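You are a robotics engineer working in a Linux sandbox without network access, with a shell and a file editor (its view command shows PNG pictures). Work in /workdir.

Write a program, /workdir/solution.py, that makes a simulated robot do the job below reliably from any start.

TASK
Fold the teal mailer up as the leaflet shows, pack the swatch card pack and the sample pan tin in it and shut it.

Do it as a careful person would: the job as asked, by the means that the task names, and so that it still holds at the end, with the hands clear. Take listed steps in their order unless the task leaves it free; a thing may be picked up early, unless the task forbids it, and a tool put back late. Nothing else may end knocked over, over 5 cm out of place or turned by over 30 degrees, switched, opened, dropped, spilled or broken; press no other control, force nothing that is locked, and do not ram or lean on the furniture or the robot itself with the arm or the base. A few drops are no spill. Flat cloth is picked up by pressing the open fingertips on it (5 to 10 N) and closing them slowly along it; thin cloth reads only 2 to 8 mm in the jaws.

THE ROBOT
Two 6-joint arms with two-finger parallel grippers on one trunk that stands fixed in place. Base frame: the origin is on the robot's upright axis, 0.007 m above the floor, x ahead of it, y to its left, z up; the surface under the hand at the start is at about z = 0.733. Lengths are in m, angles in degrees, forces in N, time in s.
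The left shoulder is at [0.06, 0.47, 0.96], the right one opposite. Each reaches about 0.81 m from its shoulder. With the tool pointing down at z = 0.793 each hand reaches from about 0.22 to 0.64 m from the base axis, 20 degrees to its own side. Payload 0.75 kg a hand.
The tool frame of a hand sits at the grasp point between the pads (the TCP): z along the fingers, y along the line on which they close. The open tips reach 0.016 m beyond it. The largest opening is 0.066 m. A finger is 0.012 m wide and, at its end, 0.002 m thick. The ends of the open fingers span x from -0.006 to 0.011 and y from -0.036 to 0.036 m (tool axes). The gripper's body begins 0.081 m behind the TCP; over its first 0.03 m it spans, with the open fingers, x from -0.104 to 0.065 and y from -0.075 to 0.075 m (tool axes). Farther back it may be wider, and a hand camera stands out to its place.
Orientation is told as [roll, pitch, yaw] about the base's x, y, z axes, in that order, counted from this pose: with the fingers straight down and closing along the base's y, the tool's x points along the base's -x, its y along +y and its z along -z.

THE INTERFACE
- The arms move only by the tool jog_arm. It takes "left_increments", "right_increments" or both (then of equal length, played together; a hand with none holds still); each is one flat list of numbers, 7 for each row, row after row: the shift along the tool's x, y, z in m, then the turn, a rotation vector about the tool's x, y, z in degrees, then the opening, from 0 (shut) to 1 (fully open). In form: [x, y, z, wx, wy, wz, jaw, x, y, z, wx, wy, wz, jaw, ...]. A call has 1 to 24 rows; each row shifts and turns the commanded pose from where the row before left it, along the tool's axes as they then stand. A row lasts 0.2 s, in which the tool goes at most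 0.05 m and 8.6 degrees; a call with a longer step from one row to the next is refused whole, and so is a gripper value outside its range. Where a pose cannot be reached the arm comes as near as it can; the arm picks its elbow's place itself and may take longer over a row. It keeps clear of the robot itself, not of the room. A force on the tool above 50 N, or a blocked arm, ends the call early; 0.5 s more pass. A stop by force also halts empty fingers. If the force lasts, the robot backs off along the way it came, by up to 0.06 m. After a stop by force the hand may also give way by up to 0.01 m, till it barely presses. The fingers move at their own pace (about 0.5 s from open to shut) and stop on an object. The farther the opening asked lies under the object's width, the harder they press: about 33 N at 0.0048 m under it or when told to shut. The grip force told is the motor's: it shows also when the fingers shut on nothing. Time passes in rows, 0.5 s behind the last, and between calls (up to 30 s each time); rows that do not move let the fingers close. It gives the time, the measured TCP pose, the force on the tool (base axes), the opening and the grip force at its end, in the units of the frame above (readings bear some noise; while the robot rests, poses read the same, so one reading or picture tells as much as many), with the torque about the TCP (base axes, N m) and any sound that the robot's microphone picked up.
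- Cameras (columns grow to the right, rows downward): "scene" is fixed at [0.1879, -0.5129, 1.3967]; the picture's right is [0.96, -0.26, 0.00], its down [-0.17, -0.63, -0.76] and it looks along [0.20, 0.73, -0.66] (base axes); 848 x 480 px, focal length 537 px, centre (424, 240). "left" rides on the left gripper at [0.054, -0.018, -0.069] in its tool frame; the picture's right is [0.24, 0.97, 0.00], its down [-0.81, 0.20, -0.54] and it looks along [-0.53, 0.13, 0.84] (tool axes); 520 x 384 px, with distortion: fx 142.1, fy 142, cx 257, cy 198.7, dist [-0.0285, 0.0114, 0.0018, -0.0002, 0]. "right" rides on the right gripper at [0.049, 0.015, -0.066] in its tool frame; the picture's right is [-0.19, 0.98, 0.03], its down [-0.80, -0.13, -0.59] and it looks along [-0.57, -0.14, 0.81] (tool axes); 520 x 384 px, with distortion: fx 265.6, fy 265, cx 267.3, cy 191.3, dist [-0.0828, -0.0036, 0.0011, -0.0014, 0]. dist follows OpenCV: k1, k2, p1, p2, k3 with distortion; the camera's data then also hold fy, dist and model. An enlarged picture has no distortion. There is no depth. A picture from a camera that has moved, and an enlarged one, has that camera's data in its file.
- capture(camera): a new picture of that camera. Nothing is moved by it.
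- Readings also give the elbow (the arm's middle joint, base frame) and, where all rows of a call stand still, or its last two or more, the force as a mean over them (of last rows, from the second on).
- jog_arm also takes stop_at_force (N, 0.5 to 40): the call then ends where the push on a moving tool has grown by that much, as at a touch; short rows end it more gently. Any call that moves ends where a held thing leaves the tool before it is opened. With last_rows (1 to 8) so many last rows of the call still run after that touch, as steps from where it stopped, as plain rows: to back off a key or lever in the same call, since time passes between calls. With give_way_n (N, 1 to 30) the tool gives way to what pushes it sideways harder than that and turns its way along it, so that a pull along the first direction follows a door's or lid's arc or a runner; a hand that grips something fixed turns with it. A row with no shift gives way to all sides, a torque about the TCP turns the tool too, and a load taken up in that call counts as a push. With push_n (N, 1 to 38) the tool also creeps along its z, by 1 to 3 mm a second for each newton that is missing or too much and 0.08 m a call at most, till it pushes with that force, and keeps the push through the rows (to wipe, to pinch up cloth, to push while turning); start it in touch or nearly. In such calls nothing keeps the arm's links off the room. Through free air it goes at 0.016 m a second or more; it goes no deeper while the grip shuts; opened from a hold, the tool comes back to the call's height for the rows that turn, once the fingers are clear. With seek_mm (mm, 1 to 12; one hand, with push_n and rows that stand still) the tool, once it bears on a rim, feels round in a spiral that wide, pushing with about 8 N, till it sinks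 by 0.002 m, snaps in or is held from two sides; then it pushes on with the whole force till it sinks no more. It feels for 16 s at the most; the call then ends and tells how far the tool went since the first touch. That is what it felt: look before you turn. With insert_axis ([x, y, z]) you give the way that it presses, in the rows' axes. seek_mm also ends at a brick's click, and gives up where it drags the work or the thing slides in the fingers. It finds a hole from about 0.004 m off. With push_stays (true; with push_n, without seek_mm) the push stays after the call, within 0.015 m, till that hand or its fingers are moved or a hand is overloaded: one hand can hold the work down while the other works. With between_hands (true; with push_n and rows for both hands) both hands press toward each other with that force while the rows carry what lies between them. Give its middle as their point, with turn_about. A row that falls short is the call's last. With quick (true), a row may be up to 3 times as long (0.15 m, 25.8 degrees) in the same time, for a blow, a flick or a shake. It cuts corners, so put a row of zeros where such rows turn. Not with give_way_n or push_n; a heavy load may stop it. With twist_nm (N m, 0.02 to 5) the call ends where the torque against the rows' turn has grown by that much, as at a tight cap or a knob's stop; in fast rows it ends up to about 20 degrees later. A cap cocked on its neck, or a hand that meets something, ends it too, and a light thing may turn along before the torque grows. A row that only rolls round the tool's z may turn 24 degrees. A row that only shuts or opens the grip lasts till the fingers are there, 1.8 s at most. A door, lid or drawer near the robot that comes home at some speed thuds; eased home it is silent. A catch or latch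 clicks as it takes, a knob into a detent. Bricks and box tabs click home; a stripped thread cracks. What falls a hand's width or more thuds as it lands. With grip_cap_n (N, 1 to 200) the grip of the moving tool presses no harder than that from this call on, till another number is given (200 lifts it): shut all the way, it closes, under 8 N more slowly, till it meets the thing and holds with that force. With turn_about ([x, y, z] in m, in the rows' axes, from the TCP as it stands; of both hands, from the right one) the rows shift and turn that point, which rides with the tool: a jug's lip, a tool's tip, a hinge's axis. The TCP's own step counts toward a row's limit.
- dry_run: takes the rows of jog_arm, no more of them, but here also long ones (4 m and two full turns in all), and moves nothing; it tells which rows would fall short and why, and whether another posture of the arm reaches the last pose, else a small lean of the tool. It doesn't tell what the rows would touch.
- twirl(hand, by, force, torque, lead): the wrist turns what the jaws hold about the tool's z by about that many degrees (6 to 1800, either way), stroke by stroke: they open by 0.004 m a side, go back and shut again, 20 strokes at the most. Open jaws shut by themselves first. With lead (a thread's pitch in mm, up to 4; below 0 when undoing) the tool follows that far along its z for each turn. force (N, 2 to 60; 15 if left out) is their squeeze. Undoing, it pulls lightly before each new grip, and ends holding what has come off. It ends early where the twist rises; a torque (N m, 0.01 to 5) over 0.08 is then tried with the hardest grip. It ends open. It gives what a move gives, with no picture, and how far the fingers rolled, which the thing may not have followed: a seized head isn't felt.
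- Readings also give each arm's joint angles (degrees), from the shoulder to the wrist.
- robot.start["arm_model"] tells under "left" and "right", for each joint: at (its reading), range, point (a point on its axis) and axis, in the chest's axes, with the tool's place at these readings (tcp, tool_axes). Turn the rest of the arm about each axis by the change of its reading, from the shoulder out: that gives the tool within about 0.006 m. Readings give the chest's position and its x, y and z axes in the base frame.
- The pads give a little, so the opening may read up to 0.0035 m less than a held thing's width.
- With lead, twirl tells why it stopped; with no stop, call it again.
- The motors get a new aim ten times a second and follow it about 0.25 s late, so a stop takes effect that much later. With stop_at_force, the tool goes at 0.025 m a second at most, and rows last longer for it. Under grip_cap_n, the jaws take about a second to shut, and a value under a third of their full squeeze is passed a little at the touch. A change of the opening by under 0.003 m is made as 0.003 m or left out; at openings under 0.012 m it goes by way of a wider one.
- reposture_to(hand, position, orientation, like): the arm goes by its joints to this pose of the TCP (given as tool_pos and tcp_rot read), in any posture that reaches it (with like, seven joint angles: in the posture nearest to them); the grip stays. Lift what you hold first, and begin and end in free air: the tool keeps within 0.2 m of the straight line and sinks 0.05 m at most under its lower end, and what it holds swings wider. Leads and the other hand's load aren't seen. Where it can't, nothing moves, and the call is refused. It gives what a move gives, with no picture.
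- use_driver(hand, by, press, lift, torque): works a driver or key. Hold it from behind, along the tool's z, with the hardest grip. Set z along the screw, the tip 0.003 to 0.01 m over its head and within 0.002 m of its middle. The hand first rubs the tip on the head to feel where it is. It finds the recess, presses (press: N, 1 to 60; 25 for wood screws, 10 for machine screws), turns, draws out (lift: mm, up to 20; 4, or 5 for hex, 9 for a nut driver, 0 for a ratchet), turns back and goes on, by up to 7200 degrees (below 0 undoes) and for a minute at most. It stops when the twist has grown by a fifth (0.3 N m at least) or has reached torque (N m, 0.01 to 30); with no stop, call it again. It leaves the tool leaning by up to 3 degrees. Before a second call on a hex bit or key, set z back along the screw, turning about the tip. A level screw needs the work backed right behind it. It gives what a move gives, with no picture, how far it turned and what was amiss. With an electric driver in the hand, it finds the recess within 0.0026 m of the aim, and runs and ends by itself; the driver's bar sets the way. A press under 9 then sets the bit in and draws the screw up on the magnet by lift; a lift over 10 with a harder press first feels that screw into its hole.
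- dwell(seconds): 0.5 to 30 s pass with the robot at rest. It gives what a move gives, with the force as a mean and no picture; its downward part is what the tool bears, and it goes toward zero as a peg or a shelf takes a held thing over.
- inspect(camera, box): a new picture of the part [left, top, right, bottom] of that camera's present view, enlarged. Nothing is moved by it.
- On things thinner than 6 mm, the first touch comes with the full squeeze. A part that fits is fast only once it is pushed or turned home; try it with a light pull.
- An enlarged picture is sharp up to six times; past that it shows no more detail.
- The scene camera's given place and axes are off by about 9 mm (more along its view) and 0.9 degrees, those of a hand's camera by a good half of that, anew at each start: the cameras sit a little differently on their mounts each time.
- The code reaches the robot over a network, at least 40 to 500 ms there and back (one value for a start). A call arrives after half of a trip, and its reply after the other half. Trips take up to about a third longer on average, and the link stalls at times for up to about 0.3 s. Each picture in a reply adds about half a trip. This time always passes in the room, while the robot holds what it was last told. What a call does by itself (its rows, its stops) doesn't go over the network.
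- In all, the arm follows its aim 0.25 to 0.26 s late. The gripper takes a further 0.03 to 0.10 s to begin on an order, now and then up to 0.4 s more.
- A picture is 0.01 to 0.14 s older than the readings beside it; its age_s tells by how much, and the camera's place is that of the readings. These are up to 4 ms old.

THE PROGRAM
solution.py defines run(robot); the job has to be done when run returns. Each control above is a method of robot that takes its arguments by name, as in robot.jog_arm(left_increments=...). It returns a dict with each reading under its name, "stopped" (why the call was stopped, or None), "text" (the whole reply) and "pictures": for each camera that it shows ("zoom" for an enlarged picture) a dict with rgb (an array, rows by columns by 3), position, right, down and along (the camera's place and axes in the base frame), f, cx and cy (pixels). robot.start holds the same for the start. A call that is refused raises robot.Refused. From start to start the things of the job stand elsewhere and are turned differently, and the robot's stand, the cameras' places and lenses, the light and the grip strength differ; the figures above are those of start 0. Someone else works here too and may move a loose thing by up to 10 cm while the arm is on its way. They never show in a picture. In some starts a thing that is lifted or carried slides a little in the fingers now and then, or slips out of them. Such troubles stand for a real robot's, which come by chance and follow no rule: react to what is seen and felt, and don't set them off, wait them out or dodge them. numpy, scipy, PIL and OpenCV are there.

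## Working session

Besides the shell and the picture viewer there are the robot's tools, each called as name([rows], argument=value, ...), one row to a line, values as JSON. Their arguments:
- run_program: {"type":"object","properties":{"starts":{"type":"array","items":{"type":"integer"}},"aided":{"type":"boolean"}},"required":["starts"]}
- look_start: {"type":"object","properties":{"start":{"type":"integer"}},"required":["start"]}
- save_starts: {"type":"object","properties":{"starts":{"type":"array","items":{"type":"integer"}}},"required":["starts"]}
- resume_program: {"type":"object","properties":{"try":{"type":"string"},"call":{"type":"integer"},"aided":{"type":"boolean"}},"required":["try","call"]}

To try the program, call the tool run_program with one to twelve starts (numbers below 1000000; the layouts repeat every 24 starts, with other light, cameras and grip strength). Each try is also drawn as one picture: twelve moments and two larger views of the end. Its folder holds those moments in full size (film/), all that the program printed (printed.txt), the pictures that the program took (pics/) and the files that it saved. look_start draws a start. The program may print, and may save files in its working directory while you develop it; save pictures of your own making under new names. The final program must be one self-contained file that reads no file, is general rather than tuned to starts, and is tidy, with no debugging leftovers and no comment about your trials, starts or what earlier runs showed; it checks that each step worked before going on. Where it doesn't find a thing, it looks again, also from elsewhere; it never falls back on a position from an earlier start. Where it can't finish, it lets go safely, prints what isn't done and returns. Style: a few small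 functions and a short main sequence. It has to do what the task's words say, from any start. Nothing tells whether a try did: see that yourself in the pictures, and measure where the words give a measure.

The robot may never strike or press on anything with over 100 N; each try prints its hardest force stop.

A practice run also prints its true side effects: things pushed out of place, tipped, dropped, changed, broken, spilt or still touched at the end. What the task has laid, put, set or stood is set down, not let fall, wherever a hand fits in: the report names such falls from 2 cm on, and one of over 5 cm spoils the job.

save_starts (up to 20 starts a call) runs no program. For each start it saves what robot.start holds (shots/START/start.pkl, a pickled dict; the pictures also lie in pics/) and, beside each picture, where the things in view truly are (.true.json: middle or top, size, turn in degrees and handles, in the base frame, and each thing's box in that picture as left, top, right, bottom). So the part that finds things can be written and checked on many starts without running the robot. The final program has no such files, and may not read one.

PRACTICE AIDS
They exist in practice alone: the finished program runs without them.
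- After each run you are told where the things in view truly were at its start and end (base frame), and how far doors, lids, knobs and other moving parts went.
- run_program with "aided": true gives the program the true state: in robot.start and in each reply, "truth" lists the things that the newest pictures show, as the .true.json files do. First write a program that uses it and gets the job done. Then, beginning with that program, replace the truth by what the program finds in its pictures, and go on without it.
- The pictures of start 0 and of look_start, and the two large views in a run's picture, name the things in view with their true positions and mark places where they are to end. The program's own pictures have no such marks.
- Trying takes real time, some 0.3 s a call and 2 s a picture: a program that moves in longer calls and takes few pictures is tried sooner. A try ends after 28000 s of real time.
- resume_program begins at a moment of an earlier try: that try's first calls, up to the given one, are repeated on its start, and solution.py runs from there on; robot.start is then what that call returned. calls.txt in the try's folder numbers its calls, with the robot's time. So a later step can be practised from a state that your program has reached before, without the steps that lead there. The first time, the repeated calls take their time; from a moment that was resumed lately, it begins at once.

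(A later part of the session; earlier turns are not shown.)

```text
truly, parts that move: teal mailer left front ear turns from 90 (shut) to 0 (open) degrees: -0 at the start, -21 to 138.8 on the way, 89.9 at the end; teal mailer front wall turns from 90 (shut) to 0 (open) degrees: 0 at the start, 0 to 144.3 on the way, 87.5 at the end; teal mailer left outer wall turns from 90 (shut) to 0 (open) degrees: -0 at the start, -0.1 to 90.5 on the way, 90.4 at the end; teal mailer right front ear turns from 90 (shut) to 0 (open) degrees: -0 at the start, -21.9 to 149 on the way, 89.4 at the end; teal mailer left wall top turns from 90 (shut) to 0 (open) degrees: -0 at the start, -0.3 to 60.6 on the way, 60 at the end; teal mailer left inner wall turns from 90 (shut) to 0 (open) degrees: -0 at the start, -0.1 to 122.7 on the way, 119.6 at the end; teal mailer left lid wing turns from 90 (shut) to 0 (open) degrees: 0 at the start, 0 to 0 on the way, 0 at the end; teal mailer lid turns from 90 (shut) to 0 (open) degrees: -0 at the start, -0.5 to 0.6 on the way, -0.4 at the end

start 6: the program ran to its end; ended at 3508 s after 1171 calls; force stops 3, the hardest at 50 N; side effects: post box front is still touched; post box left side is still touched; post box left inner is still touched; picture: runs/070_start6/film.png
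truly, at the start (base frame, m): teal mailer middle [0.421, 0.002, 0.74], turned -146.0 degrees; swatch card pack middle [0.386, -0.286, 0.747], turned 35.0 degrees; teal mailer inside top [0.423, -0.001, 0.742], turned -146.0 degrees; sample pan tin middle [0.584, 0.253, 0.748], turned 148.0 degrees; teal mailer right back ear middle [0.379, -0.121, 0.74], turned to 0.0 degrees (shut 90.0, open 0.0); teal mailer right lid wing middle [0.432, -0.183, 0.74], turned to 0.0 degrees (shut 90.0, open 0.0); teal mailer right wall top middle [0.3, -0.078, 0.74], turned to -0.0 degrees (shut 90.0, open 0.0); teal mailer right outer wall middle [0.327, -0.06, 0.74], turned to -0.0 degrees (shut 90.0, open 0.0); teal mailer right inner wall middle [0.274, -0.096, 0.74], turned to -0.0 degrees (shut 90.0, open 0.0); teal mailer lid middle [0.509, -0.131, 0.74], turned to -0.0 degrees (shut 90.0, open 0.0); teal mailer back wall middle [0.466, -0.065, 0.74], turned to -0.0 degrees (shut 90.0, open 0.0); teal mailer front wall middle [0.376, 0.069, 0.74], turned to 0.0 degrees (shut 90.0, open 0.0); teal mailer tuck flap middle [0.551, -0.193, 0.74], turned to -0.0 degrees (shut 90.0, open 0.0); teal mailer right front ear middle [0.292, 0.011, 0.74], turned to -0.0 degrees (shut 90.0, open 0.0); teal mailer left front ear middle [0.462, 0.125, 0.74], turned to -0.0 degrees (shut 90.0, open 0.0); teal mailer left lid wing middle [0.587, -0.079, 0.74], turned to 0.0 degrees (shut 90.0, open 0.0)
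truly, at the end (base frame, m): teal mailer middle [0.392, -0.022, 0.74], turned -91.0 degrees; swatch card pack middle [0.292, -0.267, 0.747], turned -1.0 degrees; teal mailer inside top [0.396, -0.022, 0.742], turned -91.0 degrees; sample pan tin middle [0.584, 0.253, 0.748], turned 148.0 degrees; teal mailer left outer wall middle [0.393, 0.061, 0.77], turned to 90.4 degrees (shut 90.0, open 0.0); teal mailer left inner wall middle [0.393, 0.054, 0.774], turned to 120.1 degrees (shut 90.0, open 0.0); teal mailer left front ear middle [0.362, 0.058, 0.769], turned to 90.0 degrees (shut 90.0, open 0.0); teal mailer left wall top middle [0.393, 0.058, 0.8], turned to 56.5 degrees (shut 90.0, open 0.0); teal mailer left back ear middle [0.427, 0.058, 0.772], turned to 89.9 degrees (shut 90.0, open 0.0); teal mailer front wall middle [0.339, -0.021, 0.769], turned to 87.1 degrees (shut 90.0, open 0.0); teal mailer right front ear middle [0.36, -0.103, 0.769], turned to 86.9 degrees (shut 90.0, open 0.0); teal mailer right inner wall middle [0.391, -0.126, 0.799], turned to 72.0 degrees (shut 90.0, open 0.0); teal mailer right outer wall middle [0.391, -0.127, 0.76], turned to 41.0 degrees (shut 90.0, open 0.0); teal mailer back wall middle [0.449, -0.023, 0.769], turned to 79.1 degrees (shut 90.0, open 0.0); teal mailer right back ear middle [0.426, -0.105, 0.772], turned to 81.7 degrees (shut 90.0, open 0.0); teal mailer left lid wing middle [0.465, 0.07, 0.847], turned to 0.0 degrees (shut 90.0, open 0.0)
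truly, parts that move: teal mailer right back ear turns from 90 (shut) to 0 (open) degrees: 0 at the start, -23.3 to 139.3 on the way, 81.7 at the end; teal mailer right lid wing turns from 90 (shut) to 0 (open) degrees: 0 at the start, 0 to 0.2 on the way, 0.1 at the end; teal mailer right wall top turns from 90 (shut) to 0 (open) degrees: -0 at the start, -0 to 69 on the way, 37.2 at the end; teal mailer right outer wall turns from 90 (shut) to 0 (open) degrees: -0 at the start, -1.2 to 90.6 on the way, 41 at the end; teal mailer right inner wall turns from 90 (shut) to 0 (open) degrees: -0 at the start, -0 to 121.2 on the way, 72 at the end; teal mailer lid turns from 90 (shut) to 0 (open) degrees: -0 at the start, -0.2 to 0.1 on the way, -0.1 at the end; teal mailer back wall turns from 90 (shut) to 0 (open) degrees: -0 at the start, -0 to 86 on the way, 79.1 at the end; teal mailer front wall turns from 90 (shut) to 0 (open) degrees: 0 at the start, 0 to 145.2 on the way, 87.1 at the end
```

```bash
cd /workdir && ls runs | tail -30 && wc -l src/*.py
```

```text
064_start6
064_start7
064_start8
064_start9
065_start12
065_start13
065_start14
065_start15
065_start16
065_start17
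065_start18
065_start2
065_start20
065_start9
066_start13
067_start13
068_start13
069_start13
070_start0
070_start1
070_start12
070_start14
070_start16
070_start17
070_start20
070_start3
070_start4
070_start5
070_start6
070_start9
  114 src/a_geom.py
  136 src/b_model.py
  265 src/c_vision.py
  273 src/d_robot.py
  146 src/e_moves.py
   54 src/f_walls.py
  119 src/g_sides.py
   67 src/h_lid.py
  114 src/i_items.py
  124 src/k_place.py
   98 src/l_holds.py
   48 src/m_main.py
 1558 total
```

```bash
cd /workdir && cat src/a_geom.py src/b_model.py src/d_robot.py
```

```text
import re
from collections import namedtuple
from contextlib import suppress
from itertools import product, takewhile

import cv2
import numpy as np
from scipy.optimize import least_squares
from scipy.spatial.transform import Rotation

# ---------------------------------------------------------------- geometry (mm and degrees throughout)

X, Y, Z = np.eye(3)
DOWN = np.diag([-1.0, 1.0, -1.0])
inv, norm = np.linalg.inv, np.linalg.norm


def unit(v):
    return np.asarray(v, float) / max(norm(v), 1e-12)


def cos(deg):
    return np.cos(np.radians(deg))


def sin(deg):
    return np.sin(np.radians(deg))


def atan2(y, x):
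    return np.degrees(np.arctan2(y, x))


def wrap(deg, period=360):
    return (deg + period / 2) % period - period / 2


def rot(vector):
    """Rotation matrix of a rotation vector."""
    return cv2.Rodrigues(np.radians(np.asarray(vector, float)))[0]


def rotvec(R):
    return np.degrees(Rotation.from_matrix(R).as_rotvec())


def pose(p=(0, 0, 0), R=None):
    T = np.eye(4)
    T[:3, 3] = p
    if R is not None:
        T[:3, :3] = R
    return T


def nudge(six):
    """Pose of a shift and a rotation vector."""
    return pose(six[:3], rot(six[3:6]))


def laid(x, y, yaw, z):
    """Pose of a thing that lies on the table."""
    return pose([x, y, z], rot(yaw * Z))


def place_of(T):
    return np.array([*T[:2, 3], atan2(T[1, 0], T[0, 0])])


def carry(T, points):
    return np.asarray(points, float) @ T[:3, :3].T + T[:3, 3]


def blend(A, B, s):
    return pose(A[:3, 3] + s * (B[:3, 3] - A[:3, 3]), A[:3, :3] @ rot(s * rotvec(A[:3, :3].T @ B[:3, :3])))


# ---------------------------------------------------------------- the arms' kinematics

UPPER_ARM, FOREARM, WRIST_TO_TCP = np.array([59.55, 0, 300]), 300.0, 199.7
FLANGE = np.array([[0, 0, 1.0], [0, 1, 0], [-1, 0, 0]])


def shoulder(side):
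    """side is +1 for the right arm and -1 for the left one."""
    return np.array([60.0, -470.0 * side, 960.0])


def forward(side, q):
    R = rot(side * q[0] * Z) @ rot(q[1] * Y)
    elbow = shoulder(side) + R @ UPPER_ARM
    R = R @ rot((q[2] - 90) * Y)
    wrist = elbow + R[:, 0] * FOREARM
    R = R @ rot(side * q[3] * X) @ rot(q[4] * Y) @ rot(side * q[5] * X)
    return pose(wrist + R[:, 0] * WRIST_TO_TCP, R @ FLANGE)


def inverse(side, T):
    d = T[:3, 3] - T[:3, 2] * WRIST_TO_TCP - shoulder(side)
    upper = norm(UPPER_ARM)
    span = min(norm(d), upper + FOREARM - 1e-3)
    at_shoulder, at_wrist = (np.degrees(np.arccos((a * a + span * span - b * b) / (2 * a * span)))
                             for a, b in ((upper, FOREARM), (FOREARM, upper)))
    heading, rise = atan2(d[1], d[0]), atan2(d[2], norm(d[:2]))
    lean, dip = 90 - rise - at_shoulder - atan2(UPPER_ARM[0], UPPER_ARM[2]), at_wrist - rise
    R = (rot(heading * Z) @ rot(dip * Y)).T @ T[:3, :3] @ FLANGE.T
    return np.array([side * heading, lean, dip + 90 - lean, side * atan2(R[1, 0], -R[2, 0]),
                     atan2(norm(R[1:, 0]), R[0, 0]), side * atan2(R[0, 1], R[0, 2])])


def read_pose(reply, name):
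    R = Rotation.from_euler("xyz", reply[name + "_tcp_rot"], degrees=True).as_matrix()
    return pose(1000 * np.array(reply[name + "_tool_pos"]), R @ DOWN)


# ---------------------------------------------------------------- the mailer: x to its right, y to its lid, z up

CARD = 3.0


def build_panels():
    """name -> (parent, a point of the crease, the way out from it, outline), all on the flat blank."""
    def both(half):
        return half + [(-x, y) for x, y in half[::-1]]

    ear = [(80, 54.8), (124, 54.8), (127, 58), (127, 92), (102, 106.5), (80, 107.8)]
    wing = [(72, 113), (80, 114), (90, 118.5), (100, 127), (110, 138.5), (120.5, 153.5), (120.5, 185.5), (72, 202.7)]
    tuck = [(67.3, 209.3), (67.3, 242), (65.8, 249.7), (61.4, 256.1), (55, 260.5), (47.3, 262)]
    panels = {
        "base": (None, (0, 0), (0, 0), both([(83.3, -51.5), (83.3, 51.5)])),
        "front": ("base", (0, -51.5), (0, -1), both([(4, -99), (9, -103), (11, -109.3), (80, -109.3), (80, -51.5)])),
        "back": ("base", (0, 51.5), (0, 1), both([(80, 51.5), (80, 109.4)])),
        "lid": ("back", (0, 109.4), (0, 1), both([(72, 109.4), (72, 209.3)])),
        "tuck": ("lid", (0, 209.3), (0, 1), both(tuck)),
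    }
    for s in (1, -1):
        for name, parent, x, outline in (
                ("front ear", "front", 80, [(x, -y) for x, y in ear[::-1]]),
                ("back ear", "back", 80, ear),
                ("wing", "lid", 72, wing),
                ("outer", "base", 83.3, [(83.3, -52.8), (141.3, -52.8), (141.3, 52.8), (83.3, 52.8)]),
                ("top", ("outer", s), 141.3, [(141.3, -48.7), (148.1, -48.5), (148.1, 48.5), (141.3, 48.7)]),
                ("inner", ("top", s), 148.1, [(148.1, -48.5), (203, -45.7), (203, 45.7), (148.1, 48.5)])):
            panels[name, s] = (parent, (s * x, 0), (s, 0), [(s * u, v) for u, v in outline[::s]])
    return {name: (parent, np.array([*at, CARD / 2]), np.array([*out, 0.0]), np.array(outline, float))
            for name, (parent, at, out, outline) in panels.items()}


PANELS = build_panels()


def panel_poses(angles):
    """Where each panel of the flat blank is carried to in the mailer's frame, for these crease angles."""
    poses = {}
    for name, (parent, at, out, _) in PANELS.items():
        R = rot(angles.get(name, 0) * np.array([out[1], -out[0], 0]))
        poses[name] = poses[parent] @ pose(at - R @ at, R) if parent else np.eye(4)
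    return poses


def inside(outline, points):
    x, y = points[..., :1], points[..., 1:2]
    (x0, y0), (x1, y1) = outline.T, np.roll(outline, -1, 0).T
    return (((y0 > y) != (y1 > y)) & (x < x0 + (y - y0) * (x1 - x0) / (y1 - y0 + 1e-12))).sum(-1) % 2 == 1


def on_blank(points):
    return np.any([inside(outline, points) for *_, outline in PANELS.values()], 0)


def rim_samples(outline, pitch):
    """Points along an anticlockwise outline, with their outward normals."""
    points, normals = [], []
    for a, b in zip(outline, np.roll(outline, -1, 0)):
        count = int(norm(b - a) / pitch)
        for k in range(count):
            points.append([*(a + (b - a) * (k + 0.5) / count), 0])
            normals.append(unit([b[1] - a[1], a[0] - b[0], 0]))
    return np.array(points), np.array(normals)


def blank_rim():
    points, normals = map(np.vstack, zip(*(rim_samples(outline, 5) for *_, outline in PANELS.values())))
    free = ~on_blank(points + 6 * normals) & ~((abs(points[:, 0]) > 200) & (abs(points[:, 1]) < 14))
    return points[free] + CARD * Z, normals[free]


RIM, RIM_NORMALS = blank_rim()


def draw_blank():
    """The flat blank in cells of a quarter mm: 0 beside it, else the number of the panel."""
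    cells = np.zeros((2200, 2200), np.uint8)
    for k, (*_, outline) in enumerate(PANELS.values()):
        cv2.fillPoly(cells, [np.int32(4 * outline[:, ::-1] + 1100.5)], k + 1)
    return cells


BLANK = draw_blank()


def panel_at(points):
    i, j = np.clip(4 * points.T[:2] + 1100.5, 0, 2199).astype(int)
    return BLANK[i, j].T


EDGE_PANELS, EDGE_POINTS, EDGE_NORMALS = map(np.array, zip(*(
    (k, point + z * Z, normal) for z in (0, CARD) for k, (*_, outline) in enumerate(PANELS.values())
    for point, normal in zip(*rim_samples(outline, 5)))))
CORNER_PANELS, CORNERS = map(np.array, zip(*(
    (k, (*corner, CARD / 2)) for k, (*_, outline) in enumerate(PANELS.values()) for corner in outline)))


def fold(poses, panels, points):
    """Carries points of the flat blank along with their panels."""
    return np.einsum("nij,nj->ni", poses[panels, :3, :3], points) + poses[panels, :3, 3]


def stack(frame, angles):
    return frame @ np.array(list(panel_poses(angles).values()))


def cloud(frame, angles, inset=0):
    """Points along the edges of all panels."""
    return fold(stack(frame, angles), EDGE_PANELS[::5], (EDGE_POINTS - inset * EDGE_NORMALS)[::5])


def cast(poses, rays):
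    """How far along rays from the origin the mailer is first met, and whether it is teal there."""
    depth, teal = np.full(len(rays), np.inf), np.zeros(len(rays), bool)
    for k, back in enumerate(inv(poses)):
        eye, way = back[:3, 3], rays @ back[:3, :3].T
        enter, leave = np.sort((np.array([[0], [CARD]]) - eye[2]) / (way[:, 2] + 1e-9), 0)
        t = np.array([enter, np.clip(1.01, enter, leave), leave])
        met = panel_at(eye + t[..., None] * way)
        t = np.where((met == k + 1) & (t > 0), t, np.inf).min(0)
        teal, depth = np.where(t < depth, met[0] > 0, teal), np.minimum(t, depth)
    return depth, teal


def visible_edges(poses):
    """Where teal is seen to end from the origin: the panels, the points on the flat blank, and the ways along and out."""
    at = fold(poses, EDGE_PANELS, EDGE_POINTS)
    along = fold(poses, EDGE_PANELS, EDGE_POINTS + np.cross(Z, EDGE_NORMALS)) - at
    out = np.cross(at, along)
    out /= norm(out, axis=1, keepdims=True)
    depth, teal = (v.reshape(4, -1) for v in cast(poses, np.vstack([at + d * out for d in (-2, -0.3, 0.3, 2)])))
    seen = (depth[1:3].min(0) > 0.985) & (teal[0] == teal[1]) & (teal[1] != teal[2]) & (teal[2] == teal[3])
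    return EDGE_PANELS[seen], EDGE_POINTS[seen], along[seen], np.where(teal[:1].T, out, -out)[seen]


# ---------------------------------------------------------------- moving the arms

OPEN = 66.0
SAG = 3.3 * Z  # of an arm that was told to stay where it is
ERROR_SPREAD = np.array([1.5, 1, 1, 3, 2, 3, 2, 2, 2, 0.4, 0.4, 0.4, 5, 5, 5, 1, 1, 1])


def lead(q, way):
    """How far the soft joints must be commanded beyond q against their weight and friction."""
    fore = FOREARM * sin(q[1] + q[2]) + 70 * sin(q[1] + q[2] + q[4])
    reach = fore + UPPER_ARM[0] * cos(q[1]) + UPPER_ARM[2] * sin(q[1])
    friction = np.array([0.15, 0.57 + 0.00124 * reach, 0.47, 0.14, 0.23, 0.14])
    return friction * way - [0, 0.0027 * reach - 0.62, 0.0008 * fore, 0, 0.2, 0]


class Trouble(Exception):
    """A step can't be done."""


class Arm:
    """One arm: what it was told, where it should be, and how its readings differ from the truth."""

    def __init__(self, name, side, start):
        self.name, self.side = name, side
        self.error = np.zeros(18)  # joint offsets, the foot's pose, the camera's pose
        self.way = np.zeros(6)  # which way each joint last turned
        self.jaw = 1000 * start[name + "_gripper_width"]
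        self.read(start)
        self.aim = self.reading
        self.lens = View(start["pictures"][name])
        self.mount = inv(self.reading) @ self.lens.told
        self.command = pose(self.reading[:3, 3] + SAG, DOWN)

    def read(self, reply):
        self.reading = read_pose(reply, self.name)
        self.force = np.array(reply.get(self.name + "_mean force", reply[self.name + "_force"]))
        self.width = 1000 * reply[self.name + "_gripper_width"]

    def foot(self, error):
        return pose(shoulder(self.side)) @ nudge(error[6:12]) @ pose(-shoulder(self.side))

    def true_pose(self, reading, error):
        return self.foot(error) @ forward(self.side, inverse(self.side, reading) + error[:6])

    def camera_pose(self, view, error):
        return self.true_pose(view.reading, error) @ inv(view.reading) @ view.told @ nudge(error[12:])

    def now(self):
        return self.true_pose(self.reading, self.error)

    def joints(self, T):
        return inverse(self.side, inv(self.foot(self.error)) @ T) - self.error[:6]

    def row(self, T, jaw):
        """The row that takes the tool to the true pose T, leading each joint by its friction."""
        q = self.joints(T)
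        self.way = np.clip(self.way + (q - self.joints(self.aim)) / 0.1, -1, 1)
        step = inv(self.command) @ forward(self.side, q + lead(q, self.way))
        step = blend(np.eye(4), step, 1 / max(1, norm(step[:3, 3]) / 49, norm(rotvec(step[:3, :3])) / 8.5))
        self.command, self.aim, self.jaw = self.command @ step, T, jaw
        return [float(v) for v in (*step[:3, 3] / 1000, *rotvec(step[:3, :3]), np.clip(jaw / OPEN, 0, 1))]

    def restart(self):
        self.command, self.aim, self.way = pose(SAG) @ self.reading, self.now(), np.zeros(6)

    def trim(self, gain):
        """Takes up a part of what the hand, in free air, is off its aim."""
        now = self.now()
        turn = rot(gain * rotvec(now[:3, :3] @ self.aim[:3, :3].T))
        self.command = pose((self.command + gain * (now - self.aim))[:3, 3], turn @ self.command[:3, :3])


class Rig:
    """Both arms and the cameras."""

    def __init__(self, robot):
        self.robot = robot
        self.arms = {1: Arm("right", 1, robot.start), -1: Arm("left", -1, robot.start)}
        self.scene_error = np.zeros(6)

    def play(self, paths, **options):
        """Runs side -> [(pose, jaw), ...], one entry a row."""
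        count, first = max(map(len, paths.values())), 0
        while first < count:
            rows = {self.arms[s].name + "_increments":
                    [v for k in range(first, min(count, first + 24)) for v in self.arms[s].row(*path[min(k, len(path) - 1)])]
                    for s, path in paths.items()}
            self.reply = self.robot.jog_arm(**rows, **options)
            for arm in self.arms.values():
                arm.read(self.reply)
            stop = self.reply["stopped"] or "out of reach" in self.reply["text"] and "a pose was out of reach"
            if stop:
                paths = {s: paths.get(s, [(arm.aim, arm.jaw)]) for s, arm in self.arms.items()}
                for arm in self.arms.values():
                    arm.restart()
                if "left the tool" not in stop:
                    raise Trouble(stop)
            first += int(re.search(r"row (\d+)", stop)[1]) if stop else 24

    def move(self, goals, jaws=None, step=18.0, turn=5.0, **options):
        """Takes hands through side -> pose or list of poses, in step with each other."""
        jaws = jaws or {}
        goals = {**{s: self.arms[s].aim for s in jaws}, **goals}
        routes = {s: [self.arms[s].aim, *np.reshape(g, (-1, 4, 4))] for s, g in goals.items()}
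        paths = {s: [] for s in routes}
        for k in range(1, max(map(len, routes.values()))):
            legs = {s: (r[min(k - 1, len(r) - 1)], r[min(k, len(r) - 1)]) for s, r in routes.items()}
            count = 1 + int(max(max(norm((B - A)[:3, 3]) / step, norm(rotvec(A[:3, :3].T @ B[:3, :3])) / turn)
                                for A, B in legs.values()))
            for s, (A, B) in legs.items():
                paths[s] += [(blend(A, B, (i + 1) / count), jaws.get(s, self.arms[s].jaw)) for i in range(count)]
        return self.play(paths, **options)

    def travel(self, side, goal, jaw, via=None):
        """Takes a hand through free air by its joints, so that it can turn far without meeting their ends.

        It does most of its rolling at the pose via."""
        arm = self.arms[side]
        stops = [arm.joints(arm.aim), arm.joints(goal)]
        if via is not None:
            middle = arm.joints(via)
            stops[1:1] = [np.r_[middle[:5], np.clip(q[5] + (q[3] - middle[3]) * cos((q[4] + middle[4]) / 2), -165, 165)] for q in stops]
        steps = np.vstack([np.linspace(a, b, 2 + int(abs(b - a).max() / 4))[1:] for a, b in zip(stops, stops[1:])])
        self.move({side: [arm.true_pose(forward(side, q), arm.error) for q in steps] + [goal] * 2}, {side: jaw}, step=25, turn=6.5)
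        arm.trim(0.6)

    def settle(self, side, goal, within=1.3):
        """Goes to a pose in free air, and comes at it anew while the soft joints fall short of it."""
        arm = self.arms[side]
        self.move({side: [goal] * 2})
        for gain in (0.8, 0.6, 0.5, 0.4):
            if norm((arm.now() - goal)[:3, 3]) < within:
                break
            arm.trim(gain)
            short = arm.true_pose(forward(side, arm.joints(goal) - np.copysign(0.25, arm.way)), arm.error)
            self.move({side: [short, short, blend(short, goal, 0.5), goal, goal]})

    def touch(self, side, goal, depth=0.0):
        """Lowers the hand to goal and up to 12 mm on, till it sinks no more; leaves it aimed depth mm under that touch."""
        arm = self.arms[side]
        self.move({side: goal}, step=4)
        for _ in range(6):
            before = arm.now()[2, 3]
            self.move({side: pose(-2 * Z) @ arm.aim})
            if before - arm.now()[2, 3] < 0.4 and (arm.now() - arm.aim)[2, 3] > 3 and arm.force[2] > 6:
                break
        touched = arm.now()
        self.move({side: pose((touched[2, 3] - depth - arm.aim[2, 3]) * Z) @ arm.aim})
        return touched

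    def withdraw(self, side):
        """Lets go of what a hand pinches, draws it back and parks it."""
        arm = self.arms[side]
        with suppress(Trouble):
            self.move({side: [arm.now()] * 3}, {side: min(arm.width + 20, OPEN) if arm.width > 1 else 0}, grip_cap_n=200)
            if arm.aim[2, 3] < 930:
                self.move({side: pose(40 * Z) @ arm.aim @ pose(-60 * Z)}, step=10)
        self.travel(side, parked(side), OPEN)

    def look(self, side, points=()):
        """A picture from a hand's camera, enlarged to these points if any are given."""
        arm = self.arms[side]
        uv, seen = arm.lens.pixels(carry(inv(arm.now() @ arm.mount @ nudge(arm.error[12:])), np.reshape(points, (-1, 3))))
        if not seen.any():
            view = arm.lens = View(self.robot.capture(camera=arm.name)["pictures"][arm.name])
        else:
            box = [int(v) for v in (*np.maximum(uv[seen].min(0) - 12, 0), *np.minimum(uv[seen].max(0) + 12, arm.lens.size))]
            view = View(self.robot.inspect(camera=arm.name, box=box)["pictures"]["zoom"])
        view.side, view.reading = side, arm.reading
        view.pose = arm.camera_pose(view, arm.error)
        return view

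    def look_from_scene(self):
        view = View(self.robot.capture(camera="scene")["pictures"]["scene"])
        view.side, view.pose = 0, view.told @ nudge(self.scene_error)
        return view

    def overview(self, table, sides, offset):
        """Pictures of the whole table from the scene camera and from raised hands, offset mm farther apart."""
        for s in sides:
            self.travel(s, parked(s), OPEN)
        views = [self.look_from_scene()]
        for pitch in (-20, 2, 25):
            self.move({s: [pose([330, -s * (230 + offset), table + 300], rot(pitch * Y) @ DOWN)] * 3 for s in sides}, step=25)
            views += [self.look(s) for s in sides]
        self.move({s: parked(s) for s in sides}, step=25)
        return views

    def calibrate(self, sightings, blank):
        """Fits the errors of arms and cameras to [(view, pose of the blank in it, covariance)]; gives the blank's pose."""
        floor = np.diag([0.4, 0.4, 0.4, 0.1, 0.1, 0.1]) ** 2
        weights = [np.linalg.cholesky(inv(cov + floor * abs(view.side))).T for view, _, cov in sightings]
        spread = np.r_[100, 100, 15, 20, 9, 9, 15, 0.9, 0.9, 0.9, ERROR_SPREAD, ERROR_SPREAD]

        def unpack(v):
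            return blank @ nudge([*v[:3], 0, 0, v[3]]), v[4:10], {1: v[10:28], -1: v[28:]}

        def misfit(v):
            placed, scene_error, errors = unpack(v)
            parts = [v / spread]
            for (view, seen, _), weight in zip(sightings, weights):
                s = view.side
                camera = self.arms[s].camera_pose(view, errors[s]) if s else view.told @ nudge(scene_error)
                off = seen @ inv(placed) @ camera
                parts.append(weight @ np.r_[off[:3, 3], rotvec(off[:3, :3])])
            return np.concatenate(parts)

        first = np.r_[np.zeros(4), self.scene_error, self.arms[1].error, self.arms[-1].error]
        result = least_squares(misfit, first, x_scale=spread, loss="soft_l1", f_scale=3, max_nfev=15)
        placed, self.scene_error, errors = unpack(result.x)
        for s, arm in self.arms.items():
            q = arm.joints(arm.aim)
            arm.error = errors[s]
            arm.aim = arm.true_pose(forward(s, q), arm.error)
        return placed


def tool(z, y):
    """Orientation with the fingers along z, closing along y as nearly as may be."""
    x = unit(np.cross(y, z))
    return np.c_[x, np.cross(unit(z), x), unit(z)]


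HAND = np.array([[(-20, -56, -36), (18, 56, -18)], [(-27, -59, -74), (27, 59, -36)], [(-20, -75, -105), (20, 75, -74)],
                 [(20, -30, -100), (63, 30, -73)], [(-116, -25, -139), (20, 25, -90)], [(-35, -35, -220), (35, 35, -135)]])  # boxes
HAND_POINTS = np.array([point for low, high in HAND for point in product(*np.linspace(low, high, 3).T)])


def slack(side, T):
    """How far (mm or degrees) an open hand at this pose is from the ends of the joints, the arm's foot and the platform."""
    q, points = inverse(side, T), carry(T, HAND_POINTS)
    return min(67 - q[1], q[2] - 22, 170 - max(abs(q[2:])), q[4] - 10, 122 - q[4],
               norm((points - shoulder(side))[:, :2], axis=1).min() - 95, (points[:, ::2] - [177, 837]).max(1).min())


def parked(side):
    return pose([300, -400 * side, 1010], DOWN)


def in_reach(side, T):
    """The pose, drawn toward the hand's parking place as far as its arm needs."""
    way = (parked(side) - T)[:3, 3] * [1, 1, 0]
    return max((pose(u * way) @ T for u in np.arange(0, 0.8, 0.03)), key=lambda T: min(slack(side, T), 2))


def survey(rig):
    """Finds the flat blank and calibrates both arms and the cameras on it."""
    def sight(view, doubt):
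        fit = fit_blank(view, blank, doubt)
        return [(view, *fit)] if fit else []

    views = [View(picture) for picture in rig.robot.start["pictures"].values()]
    for offset in (0, 80, None):
        blank = search_mailer(views, {}, product(range(260, 570, 40), range(-320, 330, 40), range(0, 360, 15)), 742)
        sightings = []
        for s in (1, -1):
            rig.travel(-s, parked(-s), OPEN)
            middle = carry(blank, [0, 40, 0])
            spot = np.array([np.clip(middle[0], 340, 420), -s * max(-s * middle[1], -30), middle[2]])
            for dx, dy, height, roll, pitch, yaw in ((0, 60, 190, 0, 0, 0), (30, 40, 120, 40, 0, 0), (0, 0, 100, 15, -25, 40),
                                                     (-30, 0, 90, 35, 0, 90), (40, 80, 110, -10, 15, 130), (50, 20, 100, 10, 20, 50)):
                R = rot(s * roll * X) @ rot(pitch * Y) @ rot(s * yaw * Z) @ DOWN
                rig.travel(s, in_reach(s, pose(spot + [dx, -s * dy, 0] - height * R[:, 2], R)), OPEN)
                sightings += sight(rig.look(s), 10)
            rig.travel(s, parked(s), OPEN)
            blank = rig.calibrate(sightings, blank)
        if all(sum(view.side == s for view, *_ in sightings) > 3 for s in (1, -1)):
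            return rig.calibrate(sightings + sight(rig.look_from_scene(), 3), blank)
        if offset is None:
            raise Trouble("the flat mailer wasn't found")
        views = rig.overview(742, (1, -1), offset)
```

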